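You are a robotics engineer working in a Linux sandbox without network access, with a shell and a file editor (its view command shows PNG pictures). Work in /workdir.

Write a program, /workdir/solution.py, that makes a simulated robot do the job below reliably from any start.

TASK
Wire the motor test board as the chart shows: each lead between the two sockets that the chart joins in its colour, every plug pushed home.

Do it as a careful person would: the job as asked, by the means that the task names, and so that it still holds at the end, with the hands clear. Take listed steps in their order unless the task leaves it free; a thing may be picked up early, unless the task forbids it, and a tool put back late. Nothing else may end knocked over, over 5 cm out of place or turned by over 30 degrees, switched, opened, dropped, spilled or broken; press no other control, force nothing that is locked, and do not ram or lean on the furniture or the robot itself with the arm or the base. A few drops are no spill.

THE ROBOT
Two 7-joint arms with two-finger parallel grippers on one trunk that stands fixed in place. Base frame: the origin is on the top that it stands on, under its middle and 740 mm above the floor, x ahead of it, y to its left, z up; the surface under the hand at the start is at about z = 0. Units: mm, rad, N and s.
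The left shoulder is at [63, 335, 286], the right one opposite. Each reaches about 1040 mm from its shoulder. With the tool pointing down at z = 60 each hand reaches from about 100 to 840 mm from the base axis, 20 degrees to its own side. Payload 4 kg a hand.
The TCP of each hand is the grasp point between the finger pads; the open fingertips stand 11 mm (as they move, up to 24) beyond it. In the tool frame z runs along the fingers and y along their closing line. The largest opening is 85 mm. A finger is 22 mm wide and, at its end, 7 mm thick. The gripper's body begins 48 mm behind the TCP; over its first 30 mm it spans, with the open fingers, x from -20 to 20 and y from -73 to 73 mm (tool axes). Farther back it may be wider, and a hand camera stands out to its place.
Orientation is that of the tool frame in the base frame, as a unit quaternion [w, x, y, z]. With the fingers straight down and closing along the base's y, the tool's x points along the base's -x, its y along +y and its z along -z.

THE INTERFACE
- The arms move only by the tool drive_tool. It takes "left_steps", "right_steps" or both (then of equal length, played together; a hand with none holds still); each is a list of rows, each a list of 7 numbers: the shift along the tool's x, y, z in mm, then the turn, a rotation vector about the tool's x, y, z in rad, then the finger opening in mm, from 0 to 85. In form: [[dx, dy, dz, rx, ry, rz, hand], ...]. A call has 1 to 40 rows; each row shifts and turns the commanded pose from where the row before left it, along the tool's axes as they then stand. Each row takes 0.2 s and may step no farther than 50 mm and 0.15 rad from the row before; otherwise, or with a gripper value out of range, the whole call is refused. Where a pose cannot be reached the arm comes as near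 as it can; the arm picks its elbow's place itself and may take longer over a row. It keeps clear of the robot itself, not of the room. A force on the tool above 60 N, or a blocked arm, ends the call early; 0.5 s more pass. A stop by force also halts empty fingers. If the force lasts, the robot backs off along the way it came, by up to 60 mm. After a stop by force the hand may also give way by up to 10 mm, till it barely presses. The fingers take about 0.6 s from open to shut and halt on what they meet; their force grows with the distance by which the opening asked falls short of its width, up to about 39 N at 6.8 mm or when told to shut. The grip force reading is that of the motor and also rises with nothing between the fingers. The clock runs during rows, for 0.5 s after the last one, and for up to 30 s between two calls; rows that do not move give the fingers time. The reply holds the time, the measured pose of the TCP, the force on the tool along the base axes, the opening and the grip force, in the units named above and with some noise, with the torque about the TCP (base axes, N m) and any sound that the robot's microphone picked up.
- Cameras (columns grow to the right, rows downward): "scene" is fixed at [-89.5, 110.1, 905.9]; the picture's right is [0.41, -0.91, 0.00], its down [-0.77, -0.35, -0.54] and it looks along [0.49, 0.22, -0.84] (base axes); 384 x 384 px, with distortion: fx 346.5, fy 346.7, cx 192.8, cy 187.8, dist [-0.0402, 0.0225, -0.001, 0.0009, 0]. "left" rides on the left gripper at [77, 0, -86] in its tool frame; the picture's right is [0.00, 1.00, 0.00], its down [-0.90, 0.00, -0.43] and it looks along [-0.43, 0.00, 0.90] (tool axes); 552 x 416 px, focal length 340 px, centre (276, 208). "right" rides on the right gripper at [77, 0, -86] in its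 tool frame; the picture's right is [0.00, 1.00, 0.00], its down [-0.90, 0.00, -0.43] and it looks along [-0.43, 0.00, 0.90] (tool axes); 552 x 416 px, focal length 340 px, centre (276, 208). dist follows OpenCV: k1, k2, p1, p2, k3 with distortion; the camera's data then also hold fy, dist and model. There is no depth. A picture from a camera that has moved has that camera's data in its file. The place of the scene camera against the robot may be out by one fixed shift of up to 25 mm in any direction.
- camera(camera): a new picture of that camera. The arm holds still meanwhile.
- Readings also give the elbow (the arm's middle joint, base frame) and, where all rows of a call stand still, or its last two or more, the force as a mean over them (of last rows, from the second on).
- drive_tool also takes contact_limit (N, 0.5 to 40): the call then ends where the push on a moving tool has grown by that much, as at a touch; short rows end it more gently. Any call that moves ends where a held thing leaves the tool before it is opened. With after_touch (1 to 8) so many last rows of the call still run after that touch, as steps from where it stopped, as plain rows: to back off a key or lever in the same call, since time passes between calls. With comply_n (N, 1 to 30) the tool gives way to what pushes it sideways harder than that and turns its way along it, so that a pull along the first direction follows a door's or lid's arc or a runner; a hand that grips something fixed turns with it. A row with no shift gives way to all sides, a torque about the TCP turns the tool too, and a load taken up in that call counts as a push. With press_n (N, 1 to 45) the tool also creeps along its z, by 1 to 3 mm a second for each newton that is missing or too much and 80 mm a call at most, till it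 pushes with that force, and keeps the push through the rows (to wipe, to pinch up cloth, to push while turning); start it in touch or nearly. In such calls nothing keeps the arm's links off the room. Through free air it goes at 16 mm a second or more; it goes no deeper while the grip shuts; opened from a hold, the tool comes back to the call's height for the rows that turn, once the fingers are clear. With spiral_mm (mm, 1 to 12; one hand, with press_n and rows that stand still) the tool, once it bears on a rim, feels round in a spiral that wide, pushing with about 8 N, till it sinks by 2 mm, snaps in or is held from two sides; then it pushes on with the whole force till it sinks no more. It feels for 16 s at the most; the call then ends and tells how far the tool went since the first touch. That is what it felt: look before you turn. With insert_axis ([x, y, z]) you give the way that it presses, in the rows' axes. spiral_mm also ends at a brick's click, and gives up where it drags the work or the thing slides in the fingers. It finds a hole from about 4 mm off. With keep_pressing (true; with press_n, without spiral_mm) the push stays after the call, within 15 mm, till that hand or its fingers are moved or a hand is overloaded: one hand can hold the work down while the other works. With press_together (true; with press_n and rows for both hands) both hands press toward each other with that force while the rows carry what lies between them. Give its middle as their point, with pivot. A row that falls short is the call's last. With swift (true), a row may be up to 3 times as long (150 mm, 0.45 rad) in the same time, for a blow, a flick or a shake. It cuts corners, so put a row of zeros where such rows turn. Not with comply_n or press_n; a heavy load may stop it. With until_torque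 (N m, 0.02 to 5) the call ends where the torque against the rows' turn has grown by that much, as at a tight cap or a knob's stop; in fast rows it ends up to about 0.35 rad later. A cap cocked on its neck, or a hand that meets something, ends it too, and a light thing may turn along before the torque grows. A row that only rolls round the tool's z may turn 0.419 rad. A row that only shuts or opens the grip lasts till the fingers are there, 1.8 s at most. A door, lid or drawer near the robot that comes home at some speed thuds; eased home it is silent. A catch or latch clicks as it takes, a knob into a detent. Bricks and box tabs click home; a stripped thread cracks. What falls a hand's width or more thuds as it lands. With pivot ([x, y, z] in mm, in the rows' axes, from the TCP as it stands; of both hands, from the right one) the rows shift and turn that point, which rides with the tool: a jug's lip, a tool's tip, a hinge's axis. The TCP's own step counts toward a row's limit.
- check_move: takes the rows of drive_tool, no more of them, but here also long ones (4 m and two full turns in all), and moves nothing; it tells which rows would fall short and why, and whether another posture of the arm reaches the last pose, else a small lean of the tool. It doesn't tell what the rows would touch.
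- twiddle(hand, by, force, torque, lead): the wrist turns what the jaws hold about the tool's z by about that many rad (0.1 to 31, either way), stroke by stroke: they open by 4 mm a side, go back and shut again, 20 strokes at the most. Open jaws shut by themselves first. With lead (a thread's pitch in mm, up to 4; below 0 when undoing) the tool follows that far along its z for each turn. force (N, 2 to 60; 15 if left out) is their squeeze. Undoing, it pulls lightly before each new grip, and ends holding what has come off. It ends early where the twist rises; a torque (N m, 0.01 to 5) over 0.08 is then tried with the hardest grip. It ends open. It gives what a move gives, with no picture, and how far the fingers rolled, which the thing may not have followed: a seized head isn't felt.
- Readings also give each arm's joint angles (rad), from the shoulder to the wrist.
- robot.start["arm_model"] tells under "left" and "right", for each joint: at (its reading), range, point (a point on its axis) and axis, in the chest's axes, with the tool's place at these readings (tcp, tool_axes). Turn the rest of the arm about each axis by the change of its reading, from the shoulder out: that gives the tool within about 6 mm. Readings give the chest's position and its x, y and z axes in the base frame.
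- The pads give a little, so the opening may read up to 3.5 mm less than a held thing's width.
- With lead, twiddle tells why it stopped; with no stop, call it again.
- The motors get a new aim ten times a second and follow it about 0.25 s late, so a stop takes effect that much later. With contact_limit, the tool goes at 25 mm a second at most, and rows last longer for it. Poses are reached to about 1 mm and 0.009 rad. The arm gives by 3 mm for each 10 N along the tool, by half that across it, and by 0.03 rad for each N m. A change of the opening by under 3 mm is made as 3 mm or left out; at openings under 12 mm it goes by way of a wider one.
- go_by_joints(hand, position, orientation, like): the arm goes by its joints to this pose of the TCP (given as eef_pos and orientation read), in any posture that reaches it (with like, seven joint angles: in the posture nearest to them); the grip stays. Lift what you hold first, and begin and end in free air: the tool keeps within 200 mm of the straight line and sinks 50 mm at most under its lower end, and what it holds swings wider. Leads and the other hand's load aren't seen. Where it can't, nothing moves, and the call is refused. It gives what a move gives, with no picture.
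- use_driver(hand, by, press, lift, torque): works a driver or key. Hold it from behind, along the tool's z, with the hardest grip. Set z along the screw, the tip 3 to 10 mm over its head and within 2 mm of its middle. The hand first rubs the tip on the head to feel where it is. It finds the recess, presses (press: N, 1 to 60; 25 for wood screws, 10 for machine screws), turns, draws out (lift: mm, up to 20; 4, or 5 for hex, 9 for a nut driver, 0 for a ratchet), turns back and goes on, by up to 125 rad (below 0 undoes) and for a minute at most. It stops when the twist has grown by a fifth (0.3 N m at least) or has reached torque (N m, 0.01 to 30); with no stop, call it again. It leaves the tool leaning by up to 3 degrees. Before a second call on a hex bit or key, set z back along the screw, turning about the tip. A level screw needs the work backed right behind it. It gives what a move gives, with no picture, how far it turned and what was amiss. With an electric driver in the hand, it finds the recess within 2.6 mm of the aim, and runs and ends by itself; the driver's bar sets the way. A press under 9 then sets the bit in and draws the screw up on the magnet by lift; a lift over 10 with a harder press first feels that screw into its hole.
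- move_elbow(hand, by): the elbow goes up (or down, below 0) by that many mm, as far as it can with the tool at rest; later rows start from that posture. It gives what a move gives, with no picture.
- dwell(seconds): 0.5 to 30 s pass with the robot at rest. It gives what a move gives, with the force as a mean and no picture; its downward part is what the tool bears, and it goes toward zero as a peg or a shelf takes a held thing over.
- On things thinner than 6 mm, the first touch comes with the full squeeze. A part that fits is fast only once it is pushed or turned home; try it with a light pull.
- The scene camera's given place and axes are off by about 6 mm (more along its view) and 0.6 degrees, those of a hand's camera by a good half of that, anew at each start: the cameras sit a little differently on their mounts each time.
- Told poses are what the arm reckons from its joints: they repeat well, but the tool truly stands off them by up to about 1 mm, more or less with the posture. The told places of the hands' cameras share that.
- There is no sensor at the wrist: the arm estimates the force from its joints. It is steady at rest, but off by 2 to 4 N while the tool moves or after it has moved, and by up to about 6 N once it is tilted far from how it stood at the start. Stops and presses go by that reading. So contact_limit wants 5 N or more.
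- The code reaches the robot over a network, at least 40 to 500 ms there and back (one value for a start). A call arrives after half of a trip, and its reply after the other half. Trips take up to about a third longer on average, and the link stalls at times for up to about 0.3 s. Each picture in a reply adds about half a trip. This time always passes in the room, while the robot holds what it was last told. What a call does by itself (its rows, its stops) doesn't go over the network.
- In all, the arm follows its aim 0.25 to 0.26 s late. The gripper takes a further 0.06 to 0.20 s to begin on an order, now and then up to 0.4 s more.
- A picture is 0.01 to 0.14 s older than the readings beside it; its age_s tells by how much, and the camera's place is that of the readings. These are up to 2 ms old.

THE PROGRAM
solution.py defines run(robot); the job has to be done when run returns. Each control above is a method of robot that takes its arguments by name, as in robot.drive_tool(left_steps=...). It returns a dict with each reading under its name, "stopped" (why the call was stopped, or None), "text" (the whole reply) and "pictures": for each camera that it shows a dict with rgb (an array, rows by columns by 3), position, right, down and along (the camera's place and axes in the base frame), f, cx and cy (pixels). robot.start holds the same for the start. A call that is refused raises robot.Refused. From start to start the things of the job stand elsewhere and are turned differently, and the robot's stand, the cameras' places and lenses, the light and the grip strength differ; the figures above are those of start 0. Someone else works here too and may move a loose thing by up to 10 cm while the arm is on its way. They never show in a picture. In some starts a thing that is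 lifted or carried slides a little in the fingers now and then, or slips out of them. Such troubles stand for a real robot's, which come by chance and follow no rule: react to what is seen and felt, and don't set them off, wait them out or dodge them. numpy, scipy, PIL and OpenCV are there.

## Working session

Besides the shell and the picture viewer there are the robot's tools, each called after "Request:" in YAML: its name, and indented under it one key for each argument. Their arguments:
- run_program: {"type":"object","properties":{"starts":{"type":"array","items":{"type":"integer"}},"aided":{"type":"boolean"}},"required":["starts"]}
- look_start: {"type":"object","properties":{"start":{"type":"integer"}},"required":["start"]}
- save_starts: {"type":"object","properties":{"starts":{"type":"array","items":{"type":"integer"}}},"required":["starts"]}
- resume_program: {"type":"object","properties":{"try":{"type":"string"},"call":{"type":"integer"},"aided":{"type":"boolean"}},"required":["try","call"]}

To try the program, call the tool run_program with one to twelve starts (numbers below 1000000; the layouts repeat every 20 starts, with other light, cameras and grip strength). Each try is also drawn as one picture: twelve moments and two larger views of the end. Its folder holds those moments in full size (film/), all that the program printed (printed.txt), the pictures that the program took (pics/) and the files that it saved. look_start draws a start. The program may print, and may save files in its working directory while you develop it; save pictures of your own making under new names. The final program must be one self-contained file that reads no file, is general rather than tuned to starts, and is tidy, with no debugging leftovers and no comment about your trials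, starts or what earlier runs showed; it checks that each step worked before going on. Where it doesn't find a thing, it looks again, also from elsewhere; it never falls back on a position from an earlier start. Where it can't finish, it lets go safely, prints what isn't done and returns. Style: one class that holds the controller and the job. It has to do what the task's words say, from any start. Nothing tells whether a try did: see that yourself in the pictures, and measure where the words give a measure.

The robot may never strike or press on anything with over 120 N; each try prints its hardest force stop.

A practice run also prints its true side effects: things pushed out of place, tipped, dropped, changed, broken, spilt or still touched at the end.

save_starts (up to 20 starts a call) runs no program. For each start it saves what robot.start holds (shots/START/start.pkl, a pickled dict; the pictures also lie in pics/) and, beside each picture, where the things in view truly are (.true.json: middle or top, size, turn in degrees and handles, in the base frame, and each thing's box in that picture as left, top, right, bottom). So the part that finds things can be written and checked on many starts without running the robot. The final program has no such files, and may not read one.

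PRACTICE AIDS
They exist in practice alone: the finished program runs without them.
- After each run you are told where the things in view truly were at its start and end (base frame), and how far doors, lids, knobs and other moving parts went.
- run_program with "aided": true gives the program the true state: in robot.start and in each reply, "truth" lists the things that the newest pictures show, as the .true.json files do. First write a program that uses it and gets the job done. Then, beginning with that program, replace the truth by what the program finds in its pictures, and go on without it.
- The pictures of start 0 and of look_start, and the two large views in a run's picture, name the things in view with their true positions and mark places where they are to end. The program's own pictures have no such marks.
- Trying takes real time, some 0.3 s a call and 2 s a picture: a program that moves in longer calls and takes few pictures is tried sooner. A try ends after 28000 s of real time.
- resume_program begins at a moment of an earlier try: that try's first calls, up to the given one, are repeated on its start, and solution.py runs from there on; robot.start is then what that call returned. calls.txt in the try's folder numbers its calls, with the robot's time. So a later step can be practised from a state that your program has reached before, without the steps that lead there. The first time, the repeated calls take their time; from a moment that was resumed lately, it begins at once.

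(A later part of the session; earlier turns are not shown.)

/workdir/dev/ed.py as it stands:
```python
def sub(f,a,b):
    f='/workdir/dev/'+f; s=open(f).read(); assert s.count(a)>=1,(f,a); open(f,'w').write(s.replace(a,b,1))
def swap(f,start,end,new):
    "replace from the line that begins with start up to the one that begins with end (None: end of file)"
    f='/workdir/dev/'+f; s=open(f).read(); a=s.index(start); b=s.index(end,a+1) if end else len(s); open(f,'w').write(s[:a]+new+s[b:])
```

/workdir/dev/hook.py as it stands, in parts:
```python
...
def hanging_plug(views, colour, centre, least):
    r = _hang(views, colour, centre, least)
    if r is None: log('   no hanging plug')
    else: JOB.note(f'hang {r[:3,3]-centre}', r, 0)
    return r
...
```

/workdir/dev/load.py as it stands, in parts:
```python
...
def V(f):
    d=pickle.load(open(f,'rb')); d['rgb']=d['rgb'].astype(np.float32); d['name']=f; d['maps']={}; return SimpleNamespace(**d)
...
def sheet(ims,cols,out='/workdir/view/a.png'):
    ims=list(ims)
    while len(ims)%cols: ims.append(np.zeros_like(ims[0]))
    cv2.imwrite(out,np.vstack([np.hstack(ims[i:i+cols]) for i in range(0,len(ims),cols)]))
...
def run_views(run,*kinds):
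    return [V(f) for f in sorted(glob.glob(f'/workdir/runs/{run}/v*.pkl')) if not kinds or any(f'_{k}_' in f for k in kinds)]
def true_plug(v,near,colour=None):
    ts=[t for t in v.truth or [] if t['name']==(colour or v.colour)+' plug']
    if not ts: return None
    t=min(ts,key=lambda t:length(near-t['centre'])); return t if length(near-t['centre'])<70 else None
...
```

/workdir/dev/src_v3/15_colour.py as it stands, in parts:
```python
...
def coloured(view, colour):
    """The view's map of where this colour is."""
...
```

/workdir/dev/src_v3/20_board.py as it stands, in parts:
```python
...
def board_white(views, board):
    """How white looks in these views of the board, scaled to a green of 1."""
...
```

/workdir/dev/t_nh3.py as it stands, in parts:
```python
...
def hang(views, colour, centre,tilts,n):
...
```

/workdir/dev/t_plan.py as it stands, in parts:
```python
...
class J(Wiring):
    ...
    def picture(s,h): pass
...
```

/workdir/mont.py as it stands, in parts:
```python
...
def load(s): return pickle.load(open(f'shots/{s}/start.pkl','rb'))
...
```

View /workdir/view/a.png

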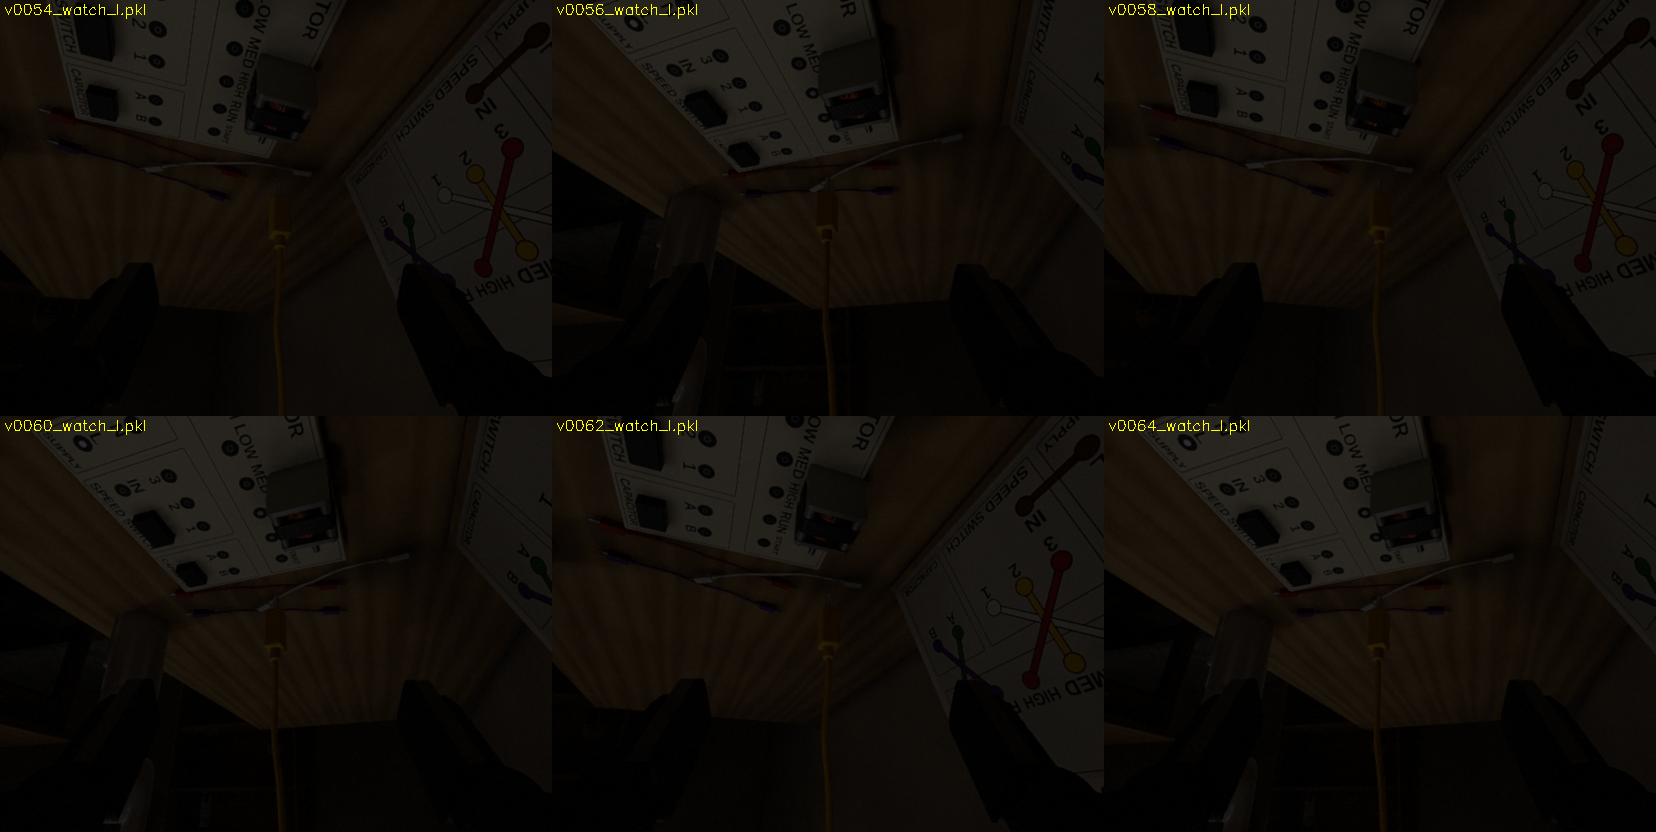

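```bash
cd /workdir/dev; export OMP_NUM_THREADS=1; cat src/15_colour.py; sed -n '/^def view_of/,/^def /p' src/10_geom.py | head -20; sed -n '/^def board_white/,/^def /p' src/20_board.py; cat > t_x.py <<'E'
from load import *
for run in sorted(glob.glob('/workdir/runs/02[258]_start*')+glob.glob('/workdir/runs/030_start7[47]')):
    fs=sorted(glob.glob(run+'/v*.pkl')); o={}
    for h in 'lr':
        f=[x for x in fs if 'find_board' in x or '<' in x or 'listcomp' in x]; f=[x for x in (f or fs[:9]) if x.endswith(h+'.pkl')][:2]
        o[h]=[int(np.percentile(V(x).rgb[...,1],90)) for x in f]
    print(run.split('start')[1],o['l'][:1],o['r'][:1],end='; ')
print()
for f in sorted(glob.glob('/workdir/runs/030_start77/v*.pkl'))[:26]:
    v=V(f); print(f.split('/')[-1],np.percentile(v.rgb.reshape(-1,3),[50,90],0).astype(int).tolist(),end=' ')
E
python t_x.py
```

```text
def ramp(x):
    return np.clip(0.5 + x, 0, 1)


def likeness(rgb, colour):
    """How much (0 to 1) white-balanced colours look like a lead's."""
    red, green, blue = np.moveaxis(rgb, -1, 0)
    total = red + green + blue
    tint = (red - (green + blue) / 2 + 0.866j * (green - blue)) / (total + 25)
    if colour == "pure white":
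        return ramp((0.016 - np.abs(tint)) / 0.014) * ramp((total - 330) / 150)
    if colour == "white":
        return ramp((0.042 - np.abs(tint)) / 0.04) * ramp((total - 130) / 120)
    hue, leeway, least = HUES[colour]
    if colour == "yellow":
        deep = np.clip((np.abs(tint) - 0.28) / 0.12, 0, 1)
        hue, leeway = hue - 5 * deep, leeway + 5 * deep
    if colour == "brown":
        pale = np.clip((0.13 - np.abs(tint)) / 0.06, 0, 1)
        hue, leeway = hue - 7 * pale, leeway + 5 * pale
    off = np.degrees(np.abs(wrap(np.angle(tint) - np.radians(hue))))
    return ramp((leeway - off) / (0.8 * leeway)) * ramp((np.abs(tint) - least) / (0.7 * least))


def shaded(view):
    """The view's colours on a scale on which shade lessens differences but little."""
    if "shades" not in view.maps:
        roots = np.sqrt(cv2.GaussianBlur(view.rgb, (0, 0), 0.8) + 4)
        view.maps["shades"] = 2 * roots - 1.3 * roots.mean(-1, keepdims=True)
    return view.maps["shades"]


def coloured(view, colour):
    """The view's map of where this colour is."""
    if colour not in view.maps:
        blur, warmths = (1.0, [0]) if colour == "pure white" else (0.7, [0, 0.5, 1])
        rgb = cv2.GaussianBlur(view.rgb, (0, 0), blur) / view.white
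        likes = [likeness(rgb / WARM ** warmth, colour) for warmth in warmths]
        view.maps[colour] = np.max(likes, 0).astype(np.float32)
    return view.maps[colour]
def view_of(picture, hand):
    axes = np.column_stack([picture[k] for k in ("right", "down", "along")]).astype(float)
    position = np.array(picture["position"], float)
    return SimpleNamespace(hand=hand, rgb=np.asarray(picture["rgb"], np.float32), f=picture["f"],
                           centre=np.array([picture["cx"], picture["cy"]]) - 0.5,
                           position=position, axes=axes, told_position=position, told_axes=axes, maps={})
def board_white(views, board):
    """How white looks in these views of the board, scaled to a green of 1."""
    x, y = combinations(np.arange(-110, 20, 6), np.arange(-120, 121, 6))
    face = on_board(board, np.column_stack([x, y, np.full(len(x), BOARD_TOP)]))
    colours = np.concatenate([sample(view.rgb, project(view, face)) for view in views])
    colours = colours[colours[:, 1] > 0.7 * np.percentile(colours[:, 1], 70)]
    if np.mean(colours.max(1) < 245) > 0.1:
        colours = colours[colours.max(1) < 245]
    return np.median(colours / colours[:, 1:2], 0) / CREAM


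def chart_pairs(view, board):
10 [254] [217]; 11 [243] [203]; 13 [227] [206]; 14 [254] [235]; 18 [238] [225]; 21 [230] [217]; 22 [244] [242]; 24 [221] [193]; 28 [254] [231]; 3 [247] [199]; 35 [220] [191]; 7 [199] [229]; 40 [202] [222]; 43 [225] [245]; 45 [215] [190]; 46 [222] [190]; 49 [198] [213]; 50 [250] [249]; 52 [226] [231]; 53 [251] [210]; 54 [230] [201]; 56 [235] [216]; 57 [226] [238]; 59 [239] [217]; 60 [205] [190]; 61 [219] [183]; 62 [189] [198]; 63 [238] [226]; 64 [213] [204]; 65 [215] [187]; 66 [213] [220]; 67 [227] [250]; 68 [238] [255]; 69 [255] [224]; 70 [204] [197]; 71 [249] [210]; 74 [220] [247]; 77 [38] [210]; 
v0002_find_board_r.pkl [[164, 130, 90], [234, 210, 182]] v0006_find_board_l.pkl [[21, 15, 8], [41, 38, 32]] v0008_find_board_l.pkl [[21, 15, 8], [33, 30, 25]] v0010_find_board_l.pkl [[19, 13, 6], [30, 27, 23]] v0015_find_board_l.pkl [[22, 16, 9], [39, 35, 29]] v0018_find_board_r.pkl [[177, 138, 93], [254, 234, 198]] v0020_find_board_r.pkl [[189, 154, 108], [255, 251, 213]] v0022_find_board_r.pkl [[163, 127, 85], [232, 212, 179]] v0024_find_board_r.pkl [[181, 145, 99], [235, 212, 178]] v0028_read_chart_l.pkl [[20, 15, 9], [30, 27, 23]] v0031_survey_r.pkl [[169, 131, 88], [199, 159, 118]] v0033_survey_r.pkl [[147, 112, 74], [186, 163, 139]] v0036_survey_l.pkl [[21, 14, 7], [33, 29, 26]] v0038_survey_l.pkl [[17, 11, 5], [25, 18, 10]] v0043_pinch_r.pkl [[169, 129, 85], [212, 174, 143]] v0045_pinch_r.pkl [[158, 120, 79], [209, 168, 121]] v0054_watch_l.pkl [[20, 13, 7], [28, 25, 21]] v0056_watch_l.pkl [[16, 11, 6], [32, 29, 24]] v0058_watch_l.pkl [[19, 13, 7], [28, 24, 21]] v0060_watch_l.pkl [[16, 11, 6], [33, 30, 25]] v0062_watch_l.pkl [[19, 13, 7], [27, 24, 21]] v0064_watch_l.pkl [[17, 11, 6], [34, 31, 26]] v0066_watch_l.pkl [[19, 13, 7], [28, 25, 21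]] v0068_watch_l.pkl [[18, 12, 7], [35, 32, 27]] v0070_watch_l.pkl [[17, 12, 6], [25, 22, 19]] v0072_watch_l.pkl [[15, 10, 5], [32, 29, 24]] 
```

```bash
cd /workdir/dev; sed -n '1,/^def cable_points/p' src/25_plug.py
```

```text
# Places (along a plug's pin, across it) on its body and collar, and beside the one with the given number.
ON_PLUG = np.array([*itertools.product((-10, -3.5, 3.5, 10), (-3, 3)), (-18, 0)])
BY_PLUG = np.array([*itertools.product((-10, -3.5, 3.5, 10), (-11.5, 11.5)), (-22, -8), (-22, 8), (21, -4.5), (21, 4.5), (21, 0)])
BY_WHICH = [*range(8), 0, 1, 6, 7, 6]


def plug_scores(views, colour, middles, pins):
    """How well plugs with these middles and pin directions match each view; nan outside it.
    A plug has its lead's colour, is even along its length and stands out from all round it."""
    scores = []
    for view in views:
        across = unit(np.cross(pins, middles - view.position))
        middle = project(view, middles)
        steps = np.stack([project(view, middles + way) - middle for way in (pins, across)], 1)
        on, by = (middle[:, None] + pattern @ steps for pattern in (ON_PLUG, BY_PLUG))
        inside, outside = (sample(shaded(view), pixels) for pixels in (on, by))
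        uneven = length(inside[:, 2:8] - inside[:, :6]).mean(1, keepdims=True)
        contrast = length(inside[:, BY_WHICH] - outside)
        contrast = contrast / (contrast + 2 * uneven + 0.6)
        own, others = (sample(coloured(view, colour), pixels) for pixels in (on, by))
        contrast *= 1 - (0.15 if "white" in colour else 0.6) * others
        if colour != "white":
            contrast = np.maximum(contrast, 0.85 * (own[:, BY_WHICH] - others))
        score = (contrast.mean(1) + contrast[:, :8].min(1) / 3 + contrast[:, 10:].min(1) / 3) * own.mean(1) / 1.4
        scores.append(np.where(in_sight(view, middles), score, np.nan))
    return np.array(scores)


def in_sight(view, points):
    """Whether points lie in the picture, and not where the open fingers show in it."""
    pixels = project(view, points)
    aside, below = np.abs(pixels[..., 0] - view.centre[0]), pixels[..., 1] - view.centre[1]
    return in_picture(view, pixels, 10) & ((below < 45) | (aside < 100))


def agreed(scores):
    """The views' mean score, lowered by their worst one and where few of them see the place."""
    count = np.isfinite(scores).sum(0)
    worst = np.nan_to_num(scores, nan=1.0).min(0)
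    return (np.nansum(scores, 0) + worst * (count > 0)) / (count + 1 + 0.3 * (count < len(scores)))


def find_plugs(views, colour, places, pins, most=2, least=0.3):
    """The best plugs of a colour among these places and pin directions, as (score, middle, pin)."""
    hits = agreed(np.array([np.where(in_sight(view, places), sample(coloured(view, colour), project(view, places)), np.nan)
                            for view in views]))
    places = places[hits > 0.25]
    for some, kept in ((pins[::3], 2500), (pins, 0)):
        if not len(places):
            return []
        scores = np.array([agreed(plug_scores(views, colour, places, np.broadcast_to(pin, places.shape))) for pin in some])
        if kept:
            places = places[np.argsort(-scores.max(0))[:kept]]
    pins, scores = pins[scores.argmax(0)], scores.max(0)
    found = []
    while len(found) < most and scores.max() > least:
        best = scores.argmax()
        found.append((scores[best], places[best], pins[best]))
        scores[length(places - places[best]) < 26] = 0
    return found


def plug_outline(eye):
    """Points on the edges of a plug as seen from eye (in its frame): place, way outwards, and
    whether the plug's colour ends there."""
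    points, ways, ends = [], [], []
    for along, (a, b) in enumerate(((1, 2), (0, 2), (0, 1))):
        for signs in itertools.product((-1, 1), repeat=2):
            corner = np.zeros(3)
            corner[[a, b]] = signs * (BODY_HALF[[a, b]] - BEVEL)
            facing = signs * unit(eye - corner)[[a, b]]
            inner = facing.min() > 0.3
            if facing.max() > 0 and (inner or facing.min() < 0):
                way = unit(np.cross(np.eye(3)[along], eye - corner))
                way *= np.sign(way @ corner)
                edge = corner + 0.75 * BEVEL * (unit(np.sign(corner)) if inner else way)
                for share in np.linspace(-0.75, 0.75, 7 if along == 2 else 4):
                    points.append(edge + np.eye(3)[along] * BODY_HALF[along] * share)
                    ways.append(way)
                    ends.append(not inner)
    across = unit(np.cross(UP, eye))
    onward = np.cross(unit(eye), across)
    for along, way in [*itertools.product((21, 23, 25), (across, -across))] + [(PIN_TIP - PIN_RADIUS, onward)] * 2:
        points.append(UP * along + way * PIN_RADIUS)
        ways.append(way)
        ends.append(False)
    for along, way in itertools.product((-19.5, -21), (across, -across)):
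        points.append(UP * along + way * COLLAR_RADIUS)
        ways.append(way)
        ends.append(False)
    return np.array(points), np.array(ways), np.array(ends)


def plug_edges(view, colour, plug, reach):
    """The outline's points, their image normals, the edges found near them and how clear those are."""
    points, ways, ends = plug_outline((view.position - plug[:3, 3]) @ plug[:3, :3])
    pixels = project(view, placed(plug, points))
    normals = project(view, placed(plug, points + ways)) - pixels
    scale, normals = length(normals).mean(), unit(normals)
    offsets = np.arange(-16, 16.1, 0.5)
    lines = pixels[:, None] + normals[:, None] * offsets[:, None]
    shades = sample(cv2.GaussianBlur(view.rgb, (0, 0), 0.6), lines)
    own = sample(coloured(view, colour), lines)
    change = length(np.roll(shades, 1, 1) - np.roll(shades, -1, 1))
    border = np.where(ends[:, None], 0.1 + np.maximum(np.roll(own, 4, 1) - np.roll(own, -4, 1), 0), 0.5)
    window = np.where(ends, reach, min(reach, 1.0))[:, None] * scale + 0.5
    strength = (change / np.sqrt(4 * shades.mean(-1) + 40) * border
                * np.exp(-(offsets / window) ** 2 / 2) * (np.abs(offsets) < 14))
    shift = offsets[strength.argmax(1)]
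    for _ in range(3):
        near = change ** 2 * np.exp(-(offsets - shift[:, None]) ** 2 / 2) + 1e-9
        shift = near @ offsets / near.sum(1)
    clear = np.tanh(strength.max(1) / 0.5) * np.where(ends, 1.0, 0.5) * in_picture(view, pixels, 4)
    return points, normals, pixels + normals * shift[:, None], clear


def fit_plug(views, colour, plug, leeway, expected=None):
    """Fit a plug's pose to its edges in the views. It is held to the expected pose (else the
    first) by leeway: mm along and rad about that pose's own axes. Gives the pose and its support."""
    expected = plug if expected is None else expected
    back = np.linalg.inv(expected) @ plug
    state = np.concatenate([back[:3, 3], turn_of(back[:3, :3])])
    nudges = np.vstack([np.zeros(6), np.eye(6) * 1e-3])
    for reach in (2.5, 2.0, 1.4, 1.0, 0.7, 0.7):
        poses = expected @ posed(turned((state + nudges)[:, 3:]), (state + nudges)[:, :3])
        edges = [plug_edges(view, colour, poses[0], reach) for view in views]
        misses = np.concatenate([dot(project(view, placed(poses, points)) - found, normals)
                                 for view, (points, normals, found, _) in zip(views, edges)], 1)
        clear = np.concatenate([edge[3] for edge in edges])
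        slopes, step = (misses[1:] - misses[0]).T / 1e-3, np.zeros(6)
        for _ in range(3):
            weights = clear / (1 + ((misses[0] + slopes @ step) / reach) ** 2)
            step = -np.linalg.solve((slopes.T * weights) @ slopes + np.diag(np.power(leeway, -2.0)),
                                    (slopes.T * weights) @ misses[0] + state * np.power(leeway, -2.0))
        state += step
    support = weights.sum() / sum(len(edge[3]) for edge in edges)
    return expected @ posed(turned(state[3:]), state[:3]), support


def lying_plugs(views, colour, board, low, high, bearings=around(32)):
    """The plugs of a colour that lie between two corners (board frame), on the table or the board."""
    x, y, z = combinations(np.arange(low[0], high[0], 2.5), np.arange(low[1], high[1], 2.5), [8.0, BOARD_TOP + 8])
    places = np.column_stack([x, y, z])
    raised = np.all(np.abs(places[:, :2]) < BOARD_HALF + 3, 1)
    free = box_gaps(places, np.concatenate([BOARD_BOXES[1:], BENCH_BOXES[1:]])) > 2
    places = on_board(board, places[free & (raised == (z > BOARD_TOP))])
    if colour == "white":
        colour = "lying white"
        for view in views:
            view.maps[colour] = np.where(board_mask(view, board), coloured(view, "pure white"), coloured(view, "white"))
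    plugs = []
    for score, middle, pin in find_plugs(views, colour, places, heading(bearings), most=5, least=0.45):
        seeing, either = [view for view in views if in_sight(view, middle)], []
        for way in (way for way in (pin, -pin) if np.max(heading(bearings) @ way) > 0.98):
            plug, support = fit_plug(seeing, colour, posed(frame(way, UP), middle - 2 * UP), [2, 4, 4, 0.3, 0.04, 0.03])
            either.append(SimpleNamespace(pose=plug, merit=score + support + 0.4 * cable_behind(seeing, colour, plug)))
        plugs.append(max(either, key=lambda plug: plug.merit))
    return [plug for plug in plugs if plug.merit > 1.2]


def cable_behind(views, colour, plug):
    """How clearly (0 to 1) the views show a cable leaving the back of a plug."""
    bends = np.array([0, *(np.multiply.outer([0.15, 0.3], np.exp(1j * around(8)))).ravel()])
    along = np.arange(4, 25, 4)
    sideways = np.outer(bends, along)
    points = placed(plug, np.stack([sideways.real, sideways.imag, 0 * sideways.real - 22 - along], -1))
    scores = []
    for view in views:
        across = 4.5 * unit(np.cross(plug[:3, 2], plug[:3, 3] - view.position))
        middle, *flanks = (sample(shaded(view), project(view, points + side * across)) for side in (0, -1, 1))
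        contrast = np.minimum(*(length(middle - flank) for flank in flanks))
        scores.append(np.tanh(contrast) * sample(coloured(view, colour), project(view, points)))
    return np.mean(scores, (0, 2)).max()


def hanging_plug(views, colour, centre, least):
    """The pose of the plug that hangs near this place; None if none with the least merit is seen."""
    def best_fit(guesses):
        fits = [(0, 0, None)]
        for (score, middle, pin), roll in itertools.product(guesses, np.radians([0, 30, 60])):
            plug, support = fit_plug(views, colour, posed(frame(pin, heading(roll)), middle), [5, 5, 5, 0.25, 0.25, 0.3])
            fits.append((score + 1.5 * support + cable_behind(views, colour, plug) / 2 - length(middle - centre) / 200, score, plug))
        return max(fits, key=lambda fit: fit[0])

    span = np.arange(-45, 46, 3)
    places = centre + np.column_stack(combinations(span, span, np.arange(-24, 43, 3)))
    tilt, way = combinations(np.radians([15, 32, 48]), around(10))
    pins = np.vstack([-UP, heading(way) * np.sin(tilt)[:, None] - UP * np.cos(tilt)[:, None]])
    merit, score, plug = best_fit(find_plugs(views, colour, places, pins, most=5, least=0.33))
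    if plug is not None:        # A faint plug may be fitted too far along or too slanting: try round it.
        merit, _, plug = best_fit((score, plug[:3, 3] + by * pin, pin)
                                  for pin in (plug[:3, 2], unit(plug[:3, 2] - UP)) for by in (-7, 0, 7))
    return plug if merit > least else None


def standing_plug(views, colour, socket, azimuths=np.radians(np.arange(0, 90, 6))):
    """Which way the plug in a socket faces, and how far it is from home."""
    heights, options = np.arange(-1, 16, 0.25), []
    for azimuth in azimuths:
        plugs = posed(frame(-UP, heading(azimuth)), socket + np.outer(BODY_HALF[2] + heights, UP))
        sides, levels = np.zeros((2, len(heights)))
        for view in (view for view in views if in_sight(view, socket + np.outer([0, 32], UP)).all()):
            points, ways, ends = plug_outline((view.position - plugs[0, :3, 3]) @ plugs[0, :3, :3])
            inner, outer, far = (project(view, placed(plugs, points + side * ways)) for side in (-0.8, 0.8, 1.8))
            steps = length(sample(shaded(view), inner) - sample(shaded(view), outer))
            own, beyond = (sample(coloured(view, colour), pixels) for pixels in (inner, far))
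            if colour == "white":
                weights = own * (1 - np.max([sample(coloured(view, other), pixels)
                                             for other in set(HUES) - {"brown"} for pixels in (inner, outer)], 0))
            else:
                weights = np.where(ends, np.maximum(own - beyond, 0) + 0.1, 0.3 * own)
            scores = weights * steps / (steps + 3) * (points[:, 2] <= BODY_HALF[2]) / len(points)
            sides += scores.sum(1)
            levels += scores @ (np.abs(ways[:, 2]) + 0.1) * (1 - heights / 60)
        options.append((levels.max() + sides[levels.argmax()], azimuth, heights[levels.argmax()]))
    return max(options)[1:]


def occupied(views, colour, socket):
    """How much more clearly (-1 to 1) the views show a plug of this colour on a socket than the socket's face."""
    ring, beside = socket + np.multiply.outer([5, 11], heading(around(12)))
    body = socket + np.outer(np.arange(6, 25, 3), UP)
    views = [view for view in views if in_sight(view, socket)]
    plug = sum(sample(coloured(view, colour), project(view, body)).mean() for view in views) / (len(views) + 1)
    return plug - max([socket_face(view, ring, beside).mean() for view in views], default=0)


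def cable_points(views, colour, board):
```

Request:
save_starts:
  starts: [77,73,75,76,78,79,80,81,82,83,84,85,86,87,88,89,90,91,92,93]

```text
shots/77: start.pkl, pics/000_scene.true.json, pics/000_right.true.json, pics/000_left.true.json
shots/73: start.pkl, pics/000_scene.true.json, pics/000_right.true.json, pics/000_left.true.json
shots/75: start.pkl, pics/000_scene.true.json, pics/000_right.true.json, pics/000_left.true.json
shots/76: start.pkl, pics/000_scene.true.json, pics/000_right.true.json, pics/000_left.true.json
shots/78: start.pkl, pics/000_scene.true.json, pics/000_right.true.json, pics/000_left.true.json
shots/79: start.pkl, pics/000_scene.true.json, pics/000_right.true.json, pics/000_left.true.json
shots/80: start.pkl, pics/000_scene.true.json, pics/000_right.true.json, pics/000_left.true.json
shots/81: start.pkl, pics/000_scene.true.json, pics/000_right.true.json, pics/000_left.true.json
shots/82: start.pkl, pics/000_scene.true.json, pics/000_right.true.json, pics/000_left.true.json
shots/83: start.pkl, pics/000_scene.true.json, pics/000_right.true.json, pics/000_left.true.json
shots/84: start.pkl, pics/000_scene.true.json, pics/000_right.true.json, pics/000_left.true.json
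shots/85: start.pkl, pics/000_scene.true.json, pics/000_right.true.json, pics/000_left.true.json
shots/86: start.pkl, pics/000_scene.true.json, pics/000_right.true.json, pics/000_left.true.json
shots/87: start.pkl, pics/000_scene.true.json, pics/000_right.true.json, pics/000_left.true.json
shots/88: start.pkl, pics/000_scene.true.json, pics/000_right.true.json, pics/000_left.true.json
shots/89: start.pkl, pics/000_scene.true.json, pics/000_right.true.json, pics/000_left.true.json
shots/90: start.pkl, pics/000_scene.true.json, pics/000_right.true.json, pics/000_left.true.json
shots/91: start.pkl, pics/000_scene.true.json, pics/000_right.true.json, pics/000_left.true.json
shots/92: start.pkl, pics/000_scene.true.json, pics/000_right.true.json, pics/000_left.true.json
shots/93: start.pkl, pics/000_scene.true.json, pics/000_right.true.json, pics/000_left.true.json
```

```bash
cd /workdir/dev; ls /workdir/shots | tr '\n' ' '; df -h /workdir | tail -1
```

```text
0 1 10 11 12 13 14 15 16 17 18 19 2 3 4 5 6 7 73 75 76 77 78 79 8 80 81 82 83 84 85 86 87 88 89 9 90 91 92 93 /dev/vda        252G   15G   67G  19% /
```

Request:
save_starts:
  starts: [1000,1001,1002,1003,1004,1005,1006,1007,1008,1009,1010,1011,1012,1013,1014,1015,1016,1017,1018,1019]

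```text
shots/1000: start.pkl, pics/000_scene.true.json, pics/000_right.true.json, pics/000_left.true.json
shots/1001: start.pkl, pics/000_scene.true.json, pics/000_right.true.json, pics/000_left.true.json
shots/1002: start.pkl, pics/000_scene.true.json, pics/000_right.true.json, pics/000_left.true.json
shots/1003: start.pkl, pics/000_scene.true.json, pics/000_right.true.json, pics/000_left.true.json
shots/1004: start.pkl, pics/000_scene.true.json, pics/000_right.true.json, pics/000_left.true.json
shots/1005: start.pkl, pics/000_scene.true.json, pics/000_right.true.json, pics/000_left.true.json
shots/1006: start.pkl, pics/000_scene.true.json, pics/000_right.true.json, pics/000_left.true.json
shots/1007: start.pkl, pics/000_scene.true.json, pics/000_right.true.json, pics/000_left.true.json
shots/1008: start.pkl, pics/000_scene.true.json, pics/000_right.true.json, pics/000_left.true.json
shots/1009: start.pkl, pics/000_scene.true.json, pics/000_right.true.json, pics/000_left.true.json
shots/1010: start.pkl, pics/000_scene.true.json, pics/000_right.true.json, pics/000_left.true.json
shots/1011: start.pkl, pics/000_scene.true.json, pics/000_right.true.json, pics/000_left.true.json
shots/1012: start.pkl, pics/000_scene.true.json, pics/000_right.true.json, pics/000_left.true.json
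shots/1013: start.pkl, pics/000_scene.true.json, pics/000_right.true.json, pics/000_left.true.json
shots/1014: start.pkl, pics/000_scene.true.json, pics/000_right.true.json, pics/000_left.true.json
shots/1015: start.pkl, pics/000_scene.true.json, pics/000_right.true.json, pics/000_left.true.json
shots/1016: start.pkl, pics/000_scene.true.json, pics/000_right.true.json, pics/000_left.true.json
shots/1017: start.pkl, pics/000_scene.true.json, pics/000_right.true.json, pics/000_left.true.json
shots/1018: start.pkl, pics/000_scene.true.json, pics/000_right.true.json, pics/000_left.true.json
shots/1019: start.pkl, pics/000_scene.true.json, pics/000_right.true.json, pics/000_left.true.json
```

Request:
save_starts:
  starts: [1020,1021,1022,1023,1024,1025,1026,1027,1028,1029,1030,1031,1032,1033,1034,1035,1036,1037,1038,1039]

```text
shots/1020: start.pkl, pics/000_scene.true.json, pics/000_right.true.json, pics/000_left.true.json
shots/1021: start.pkl, pics/000_scene.true.json, pics/000_right.true.json, pics/000_left.true.json
shots/1022: start.pkl, pics/000_scene.true.json, pics/000_right.true.json, pics/000_left.true.json
shots/1023: start.pkl, pics/000_scene.true.json, pics/000_right.true.json, pics/000_left.true.json
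shots/1024: start.pkl, pics/000_scene.true.json, pics/000_right.true.json, pics/000_left.true.json
shots/1025: start.pkl, pics/000_scene.true.json, pics/000_right.true.json, pics/000_left.true.json
shots/1026: start.pkl, pics/000_scene.true.json, pics/000_right.true.json, pics/000_left.true.json
shots/1027: start.pkl, pics/000_scene.true.json, pics/000_right.true.json, pics/000_left.true.json
shots/1028: start.pkl, pics/000_scene.true.json, pics/000_right.true.json, pics/000_left.true.json
shots/1029: start.pkl, pics/000_scene.true.json, pics/000_right.true.json, pics/000_left.true.json
shots/1030: start.pkl, pics/000_scene.true.json, pics/000_right.true.json, pics/000_left.true.json
shots/1031: start.pkl, pics/000_scene.true.json, pics/000_right.true.json, pics/000_left.true.json
shots/1032: start.pkl, pics/000_scene.true.json, pics/000_right.true.json, pics/000_left.true.json
shots/1033: start.pkl, pics/000_scene.true.json, pics/000_right.true.json, pics/000_left.true.json
shots/1034: start.pkl, pics/000_scene.true.json, pics/000_right.true.json, pics/000_left.true.json
shots/1035: start.pkl, pics/000_scene.true.json, pics/000_right.true.json, pics/000_left.true.json
shots/1036: start.pkl, pics/000_scene.true.json, pics/000_right.true.json, pics/000_left.true.json
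shots/1037: start.pkl, pics/000_scene.true.json, pics/000_right.true.json, pics/000_left.true.json
shots/1038: start.pkl, pics/000_scene.true.json, pics/000_right.true.json, pics/000_left.true.json
shots/1039: start.pkl, pics/000_scene.true.json, pics/000_right.true.json, pics/000_left.true.json
```

Request:
save_starts:
  starts: [1040,1041,1042,1043,1044,1045,1046,1047,1048,1049,1050,1051,1052,1053,1054,1055,1056,1057,1058,1059]

```text
shots/1040: start.pkl, pics/000_scene.true.json, pics/000_right.true.json, pics/000_left.true.json
shots/1041: start.pkl, pics/000_scene.true.json, pics/000_right.true.json, pics/000_left.true.json
shots/1042: start.pkl, pics/000_scene.true.json, pics/000_right.true.json, pics/000_left.true.json
shots/1043: start.pkl, pics/000_scene.true.json, pics/000_right.true.json, pics/000_left.true.json
shots/1044: start.pkl, pics/000_scene.true.json, pics/000_right.true.json, pics/000_left.true.json
shots/1045: start.pkl, pics/000_scene.true.json, pics/000_right.true.json, pics/000_left.true.json
shots/1046: start.pkl, pics/000_scene.true.json, pics/000_right.true.json, pics/000_left.true.json
shots/1047: start.pkl, pics/000_scene.true.json, pics/000_right.true.json, pics/000_left.true.json
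shots/1048: start.pkl, pics/000_scene.true.json, pics/000_right.true.json, pics/000_left.true.json
shots/1049: start.pkl, pics/000_scene.true.json, pics/000_right.true.json, pics/000_left.true.json
shots/1050: start.pkl, pics/000_scene.true.json, pics/000_right.true.json, pics/000_left.true.json
shots/1051: start.pkl, pics/000_scene.true.json, pics/000_right.true.json, pics/000_left.true.json
shots/1052: start.pkl, pics/000_scene.true.json, pics/000_right.true.json, pics/000_left.true.json
shots/1053: start.pkl, pics/000_scene.true.json, pics/000_right.true.json, pics/000_left.true.json
shots/1054: start.pkl, pics/000_scene.true.json, pics/000_right.true.json, pics/000_left.true.json
shots/1055: start.pkl, pics/000_scene.true.json, pics/000_right.true.json, pics/000_left.true.json
shots/1056: start.pkl, pics/000_scene.true.json, pics/000_right.true.json, pics/000_left.true.json
shots/1057: start.pkl, pics/000_scene.true.json, pics/000_right.true.json, pics/000_left.true.json
shots/1058: start.pkl, pics/000_scene.true.json, pics/000_right.true.json, pics/000_left.true.json
shots/1059: start.pkl, pics/000_scene.true.json, pics/000_right.true.json, pics/000_left.true.json
```

```bash
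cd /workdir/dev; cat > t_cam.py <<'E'
import pickle,glob,numpy as np,cv2
rows=[]
for d in sorted(glob.glob('/workdir/shots/*'),key=lambda d:int(d.split('/')[-1])):
    s=pickle.load(open(d+'/start.pkl','rb'))
    for h in ('left','right','scene'):
        im=np.asarray(s['pictures'][h]['rgb'],np.float32); g=im[...,1]
        lap=cv2.filter2D(g,-1,np.array([[1,-2,1],[-2,4,-2],[1,-2,1]],np.float32))
        m=np.median(im.reshape(-1,3),0)
        rows.append((int(d.split('/')[-1]),h,np.percentile(g,50),np.percentile(g,95),np.mean(im.max(-1)>=254),np.median(np.abs(lap))/6/0.675,m[0]/max(m[1],1),m[2]/max(m[1],1)))
for h in ('left','right','scene'):
    R=[r for r in rows if r[1]==h]
    for k,name in ((2,'median'),(3,'p95'),(4,'clip'),(5,'noise'),(6,'r/g'),(7,'b/g')):
        S=sorted(R,key=lambda r:r[k]); print(h,name,' '.join(f'{r[0]}:{r[k]:.3g}' for r in S[:4]),'| %.3g |'%S[len(S)//2][k],' '.join(f'{r[0]}:{r[k]:.3g}' for r in S[-4:]))
print(len(rows)//3)
E
python t_cam.py
```

```text
left median 77:13 91:102 1030:104 1033:104 | 133 | 1020:161 1047:161 1000:162 80:163
left p95 77:30 84:172 81:176 1058:177 | 230 | 1017:255 1027:255 1036:255 1045:255
left clip 1:0 6:0 7:0 13:0 | 0.00634 | 1056:0.12 8:0.132 1036:0.145 78:0.181
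left noise 3:0.494 4:0.494 12:0.494 13:0.494 | 0.741 | 1025:1.23 1031:1.23 1032:1.23 1033:1.48
left r/g 1037:1.1 1026:1.11 10:1.11 1024:1.11 | 1.21 | 1021:1.33 8:1.34 1039:1.35 77:1.38
left b/g 77:0.538 8:0.619 1009:0.623 1048:0.644 | 0.708 | 1037:0.778 1023:0.785 1024:0.807 1026:0.817
right median 85:90 5:102 73:109 1025:109 | 133 | 81:164 1056:165 8:166 1008:185
right p95 1025:152 1017:153 85:155 1045:157 | 215 | 1019:255 1020:255 1031:255 1056:255
right clip 0:0 3:0 5:0 6:0 | 0.00145 | 1020:0.102 81:0.106 1056:0.131 1008:0.179
right noise 1:0.494 3:0.494 5:0.494 7:0.494 | 0.741 | 1047:1.23 1057:1.23 1059:1.23 1055:1.48
right r/g 4:1.06 1047:1.07 90:1.11 1042:1.12 | 1.21 | 1058:1.3 1043:1.3 1004:1.31 1048:1.31
right b/g 1021:0.632 83:0.643 18:0.65 1004:0.651 | 0.708 | 7:0.77 1016:0.773 1042:0.783 92:0.784
scene median 1025:107 15:108 5:110 1017:110 | 134 | 1044:166 81:171 1036:172 1012:178
scene p95 15:163 1021:166 1007:168 85:169 | 206 | 81:252 90:253 1044:253 1012:254
scene clip 5:0 8:0 9:0 11:0 | 0.000909 | 91:0.0716 1036:0.0807 81:0.0826 1048:0.0894
scene noise 10:0.494 18:0.494 19:0.494 76:0.494 | 0.988 | 1039:1.48 1040:1.48 1044:1.48 1050:1.48
scene r/g 86:1.02 1024:1.09 1012:1.09 12:1.09 | 1.18 | 8:1.27 0:1.28 1021:1.28 1057:1.3
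scene b/g 1021:0.659 0:0.664 83:0.669 4:0.677 | 0.733 | 93:0.809 1016:0.816 1024:0.82 1019:0.821
100
```

```bash
cd /workdir/dev; cat > t_cam2.py <<'E'
import pickle,glob,numpy as np,cv2
D={}
for d in glob.glob('/workdir/shots/*'):
    n=int(d.split('/')[-1]); s=pickle.load(open(d+'/start.pkl','rb'))
    for h in ('left','right'): D[n,h]=np.asarray(s['pictures'][h]['rgb'],np.uint8)
rows=[]
for (n,h),im in D.items():
    g=im[...,1].astype(np.float32); g/=np.median(g)
    sharp=np.percentile(np.abs(cv2.GaussianBlur(g,(0,0),.7)-cv2.GaussianBlur(g,(0,0),1.4)),99)/np.percentile(np.abs(cv2.GaussianBlur(g,(0,0),3)-cv2.GaussianBlur(g,(0,0),6)),99)
    sm=lambda im: cv2.resize(cv2.GaussianBlur(im[...,1].astype(np.float32),(0,0),5),(69,52)).ravel()
    cs=[np.corrcoef(sm(im),sm(o))[0,1] for (m,k),o in D.items() if k==h and m%20==n%20 and m!=n]
    rows.append((n,h,sharp,max(cs)))
for k in (2,3):
    S=sorted(rows,key=lambda r:r[k]); print(' '.join(f'{r[0]}{r[1][0]}:{r[k]:.3g}' for r in S[:8]),'| %.3g |'%S[len(S)//2][k],' '.join(f'{r[0]}{r[1][0]}:{r[k]:.3g}' for r in S[-4:]))
E
python t_cam2.py; python - <<'E'
import pickle,numpy as np
s=pickle.load(open('/workdir/shots/77/start.pkl','rb')); print(s['text'][-900:] if 'text' in s else s.keys()); print({k:v for k,v in s['pictures']['left'].items() if k!='rgb'})
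E
```

```text
1047l:0.46 13l:0.499 1018l:0.51 1015r:0.514 1057l:0.518 89l:0.521 80r:0.524 12r:0.547 | 0.835 | 16l:1.24 83r:1.3 1038r:1.31 1033r:1.31
77l:0.45 1033l:0.457 84l:0.466 91l:0.467 1058l:0.503 76r:0.556 1028l:0.593 11l:0.608 | 0.809 | 1031l:0.952 1051l:0.952 12r:0.964 1032r:0.964
t: 0.0
left_eef_pos: [537.0, 84.4, 301.3]
left_orientation: [0.001, -0.001, 1.0, -0.001]
left_force: [0.0, 0.0, 0.0]
left_ft_torque: [0.0, 0.0, 0.0]
left_gripper_width: 85.1
left_gripper_force: 0.1
left_joint angles: [0.208, 0.614, -0.532, 1.1, 0.297, 1.496, 2.463]
left_elbow: [295.9, 287.0, 631.2]
right_eef_pos: [512.8, -386.1, 290.7]
right_orientation: [0.001, 0.0, 1.0, 0.0]
right_force: [0.0, 0.0, 0.0]
right_ft_torque: [0.0, 0.0, 0.0]
right_gripper_width: 85.1
right_gripper_force: 0.1
right_joint angles: [0.564, 0.529, 1.129, 1.482, -0.478, 1.431, -2.564]
right_elbow: [248.0, -221.9, 645.9]
chest position: [0.1, 0.1, 285.9]
chest axes: [[1.0, 0.0004, 0.0], [-0.0004, 1.0, 0.0], [0.0, 0.0, 1.0]]
{'position': array([460.4,  85.4, 387. ]), 'right': array([-0.0013,  1.    , -0.0026]), 'down': array([0.902 , 0.0024, 0.4316]), 'along': array([ 0.4316, -0.0018, -0.902 ]), 'f': 339.5, 'cx': 276.0, 'cy': 208.0, 'age_s': 0.042}
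```

```bash
cd /workdir/dev; python - <<'E'
import pickle,numpy as np,cv2
ims=[]
for n,h in ((1033,'left'),(84,'left'),(91,'left'),(1058,'left'),(76,'right'),(1047,'left'),(1018,'left'),(1015,'right'),(78,'left'),(1008,'right'),(1036,'left'),(77,'left')):
    im=np.asarray(pickle.load(open(f'/workdir/shots/{n}/start.pkl','rb'))['pictures'][h]['rgb'],np.float32)
    if n==77: im=im*6
    im=cv2.resize(np.clip(im,0,255).astype(np.uint8)[:,:,::-1],(414,312),interpolation=cv2.INTER_AREA); cv2.putText(im,f'{n}{h[0]}',(4,16),0,.6,(0,255,255),2); ims.append(im)
cv2.imwrite('/workdir/view/a.png',np.vstack([np.hstack(ims[i:i+4]) for i in (0,4,8)]))
E
```

```text
(no output)
```

View /workdir/view/a.png

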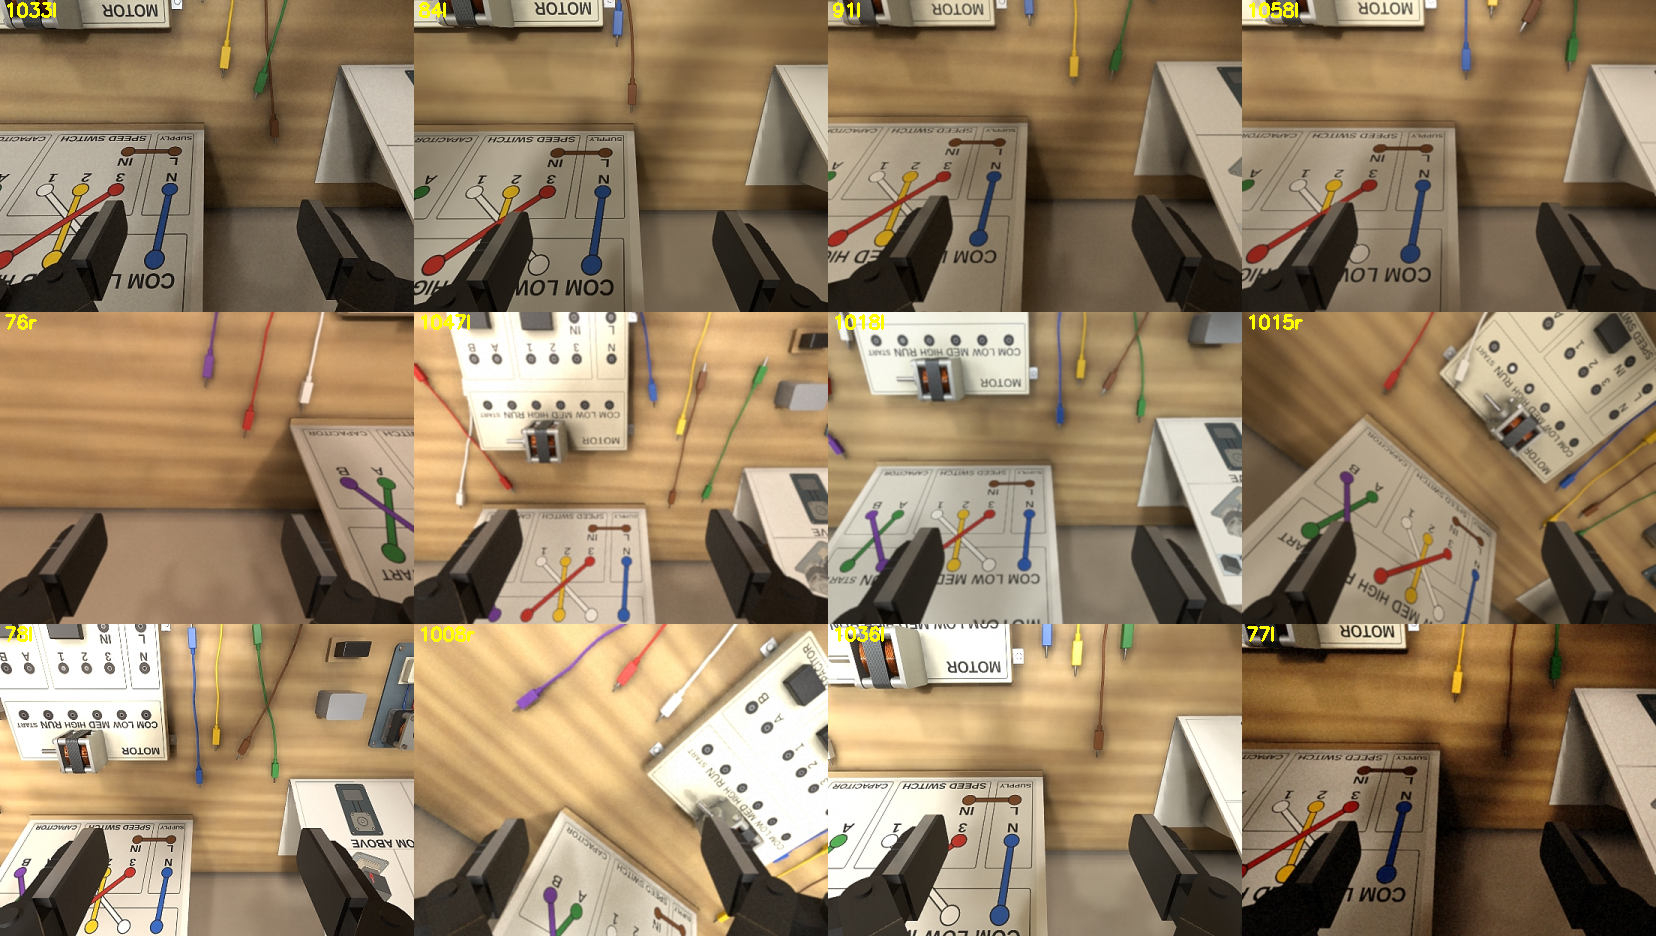

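```bash
cd /workdir/dev; export OMP_NUM_THREADS=1; python - <<'E'
from ed import sub
sub('src/10_geom.py','''def view_of(picture, hand):
''','''def exposed(rgb):
    """A picture's colours; if it is far too dark, as a longer exposure would have given them."""
    levels = np.arange(256)
    light = np.where(levels < 11, levels / 3295, ((levels + 14) / 269) ** 2.4)
    middle = np.median(rgb[..., 1])
    if middle > 55:
        return rgb
    gain = light[125] / np.interp(max(middle, 1), levels, light)
    return np.interp(gain * np.interp(cv2.GaussianBlur(rgb, (0, 0), 0.6), levels, light), light, levels).astype(np.float32)


def view_of(picture, hand):
''')
sub('src/10_geom.py','rgb=np.asarray(picture["rgb"], np.float32)','rgb=exposed(np.asarray(picture["rgb"], np.float32))')
E
cat > t_x.py <<'E'
from load import *
lo=[]
for run in glob.glob('/workdir/runs/028_start6[0-5]')+glob.glob('/workdir/runs/025_start4[59]'):
    for f in glob.glob(run+'/v*.pkl'):
        g=pickle.load(open(f,'rb'))['rgb'][::4,::4,1]; lo.append((np.median(g),np.percentile(g,75),f[14:]))
print(sorted(lo)[:4],np.percentile([l[0] for l in lo],[1,10,50,90]),np.percentile([l[1] for l in lo],[0,1,10,50,90]))
vs=run_views('030_start77'); L=[v for v in vs if v.hand=='left' and v.call<200]
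for v in L: v.rgb=exposed(v.rgb)
w=board_white([v for v in L if 'find_board' in v.name][-4:],L[-1].board); print(w,L[-1].white)
W=[v for v in L if 'watch' in v.name]
for v in L: v.white=w
for a,b in list(zip(W,W[1:]))[:8]:
    c=b.plan.hang['left'][0]; p=hanging_plug([a,b],'yellow',c,1.25); t=true_plug(b,c)
    print(None if p is None else p[:3,3]+3*p[:3,2]-t['centre'],end=' ')
sheet([v.rgb.astype(np.uint8)[:,:,::-1] for v in (L[0],W[2],W[3])]+[np.repeat((coloured(v,'yellow')*255).astype(np.uint8)[...,None],3,2) for v in (L[0],W[2],W[3])],3)
E
python t_x.py
```

```text
[(np.float64(59.0), np.float64(111.0), '028_start61/v0274_leave_l.pkl'), (np.float64(62.0), np.float64(97.0), '028_start60/v0493_leave_l.pkl'), (np.float64(63.0), np.float64(95.0), '025_start45/v0425_leave_l.pkl'), (np.float64(63.0), np.float64(109.0), '025_start45/v0510_leave_r.pkl')] [ 71.2  91.  112.  135. ] [ 95. 108. 121. 139. 171.]
[1.06 1.   0.93] [1.08 1.   0.9 ]
[ 0.81 -0.1  -0.07] [ 0.91  0.11 -0.32] [ 0.95  0.04 -0.55] [ 0.84 -0.28 -0.67] [ 0.85 -0.26 -0.66] [ 0.93 -0.12 -0.48] [ 0.91  0.01 -0.46] [ 0.99  0.24 -0.39] 
```

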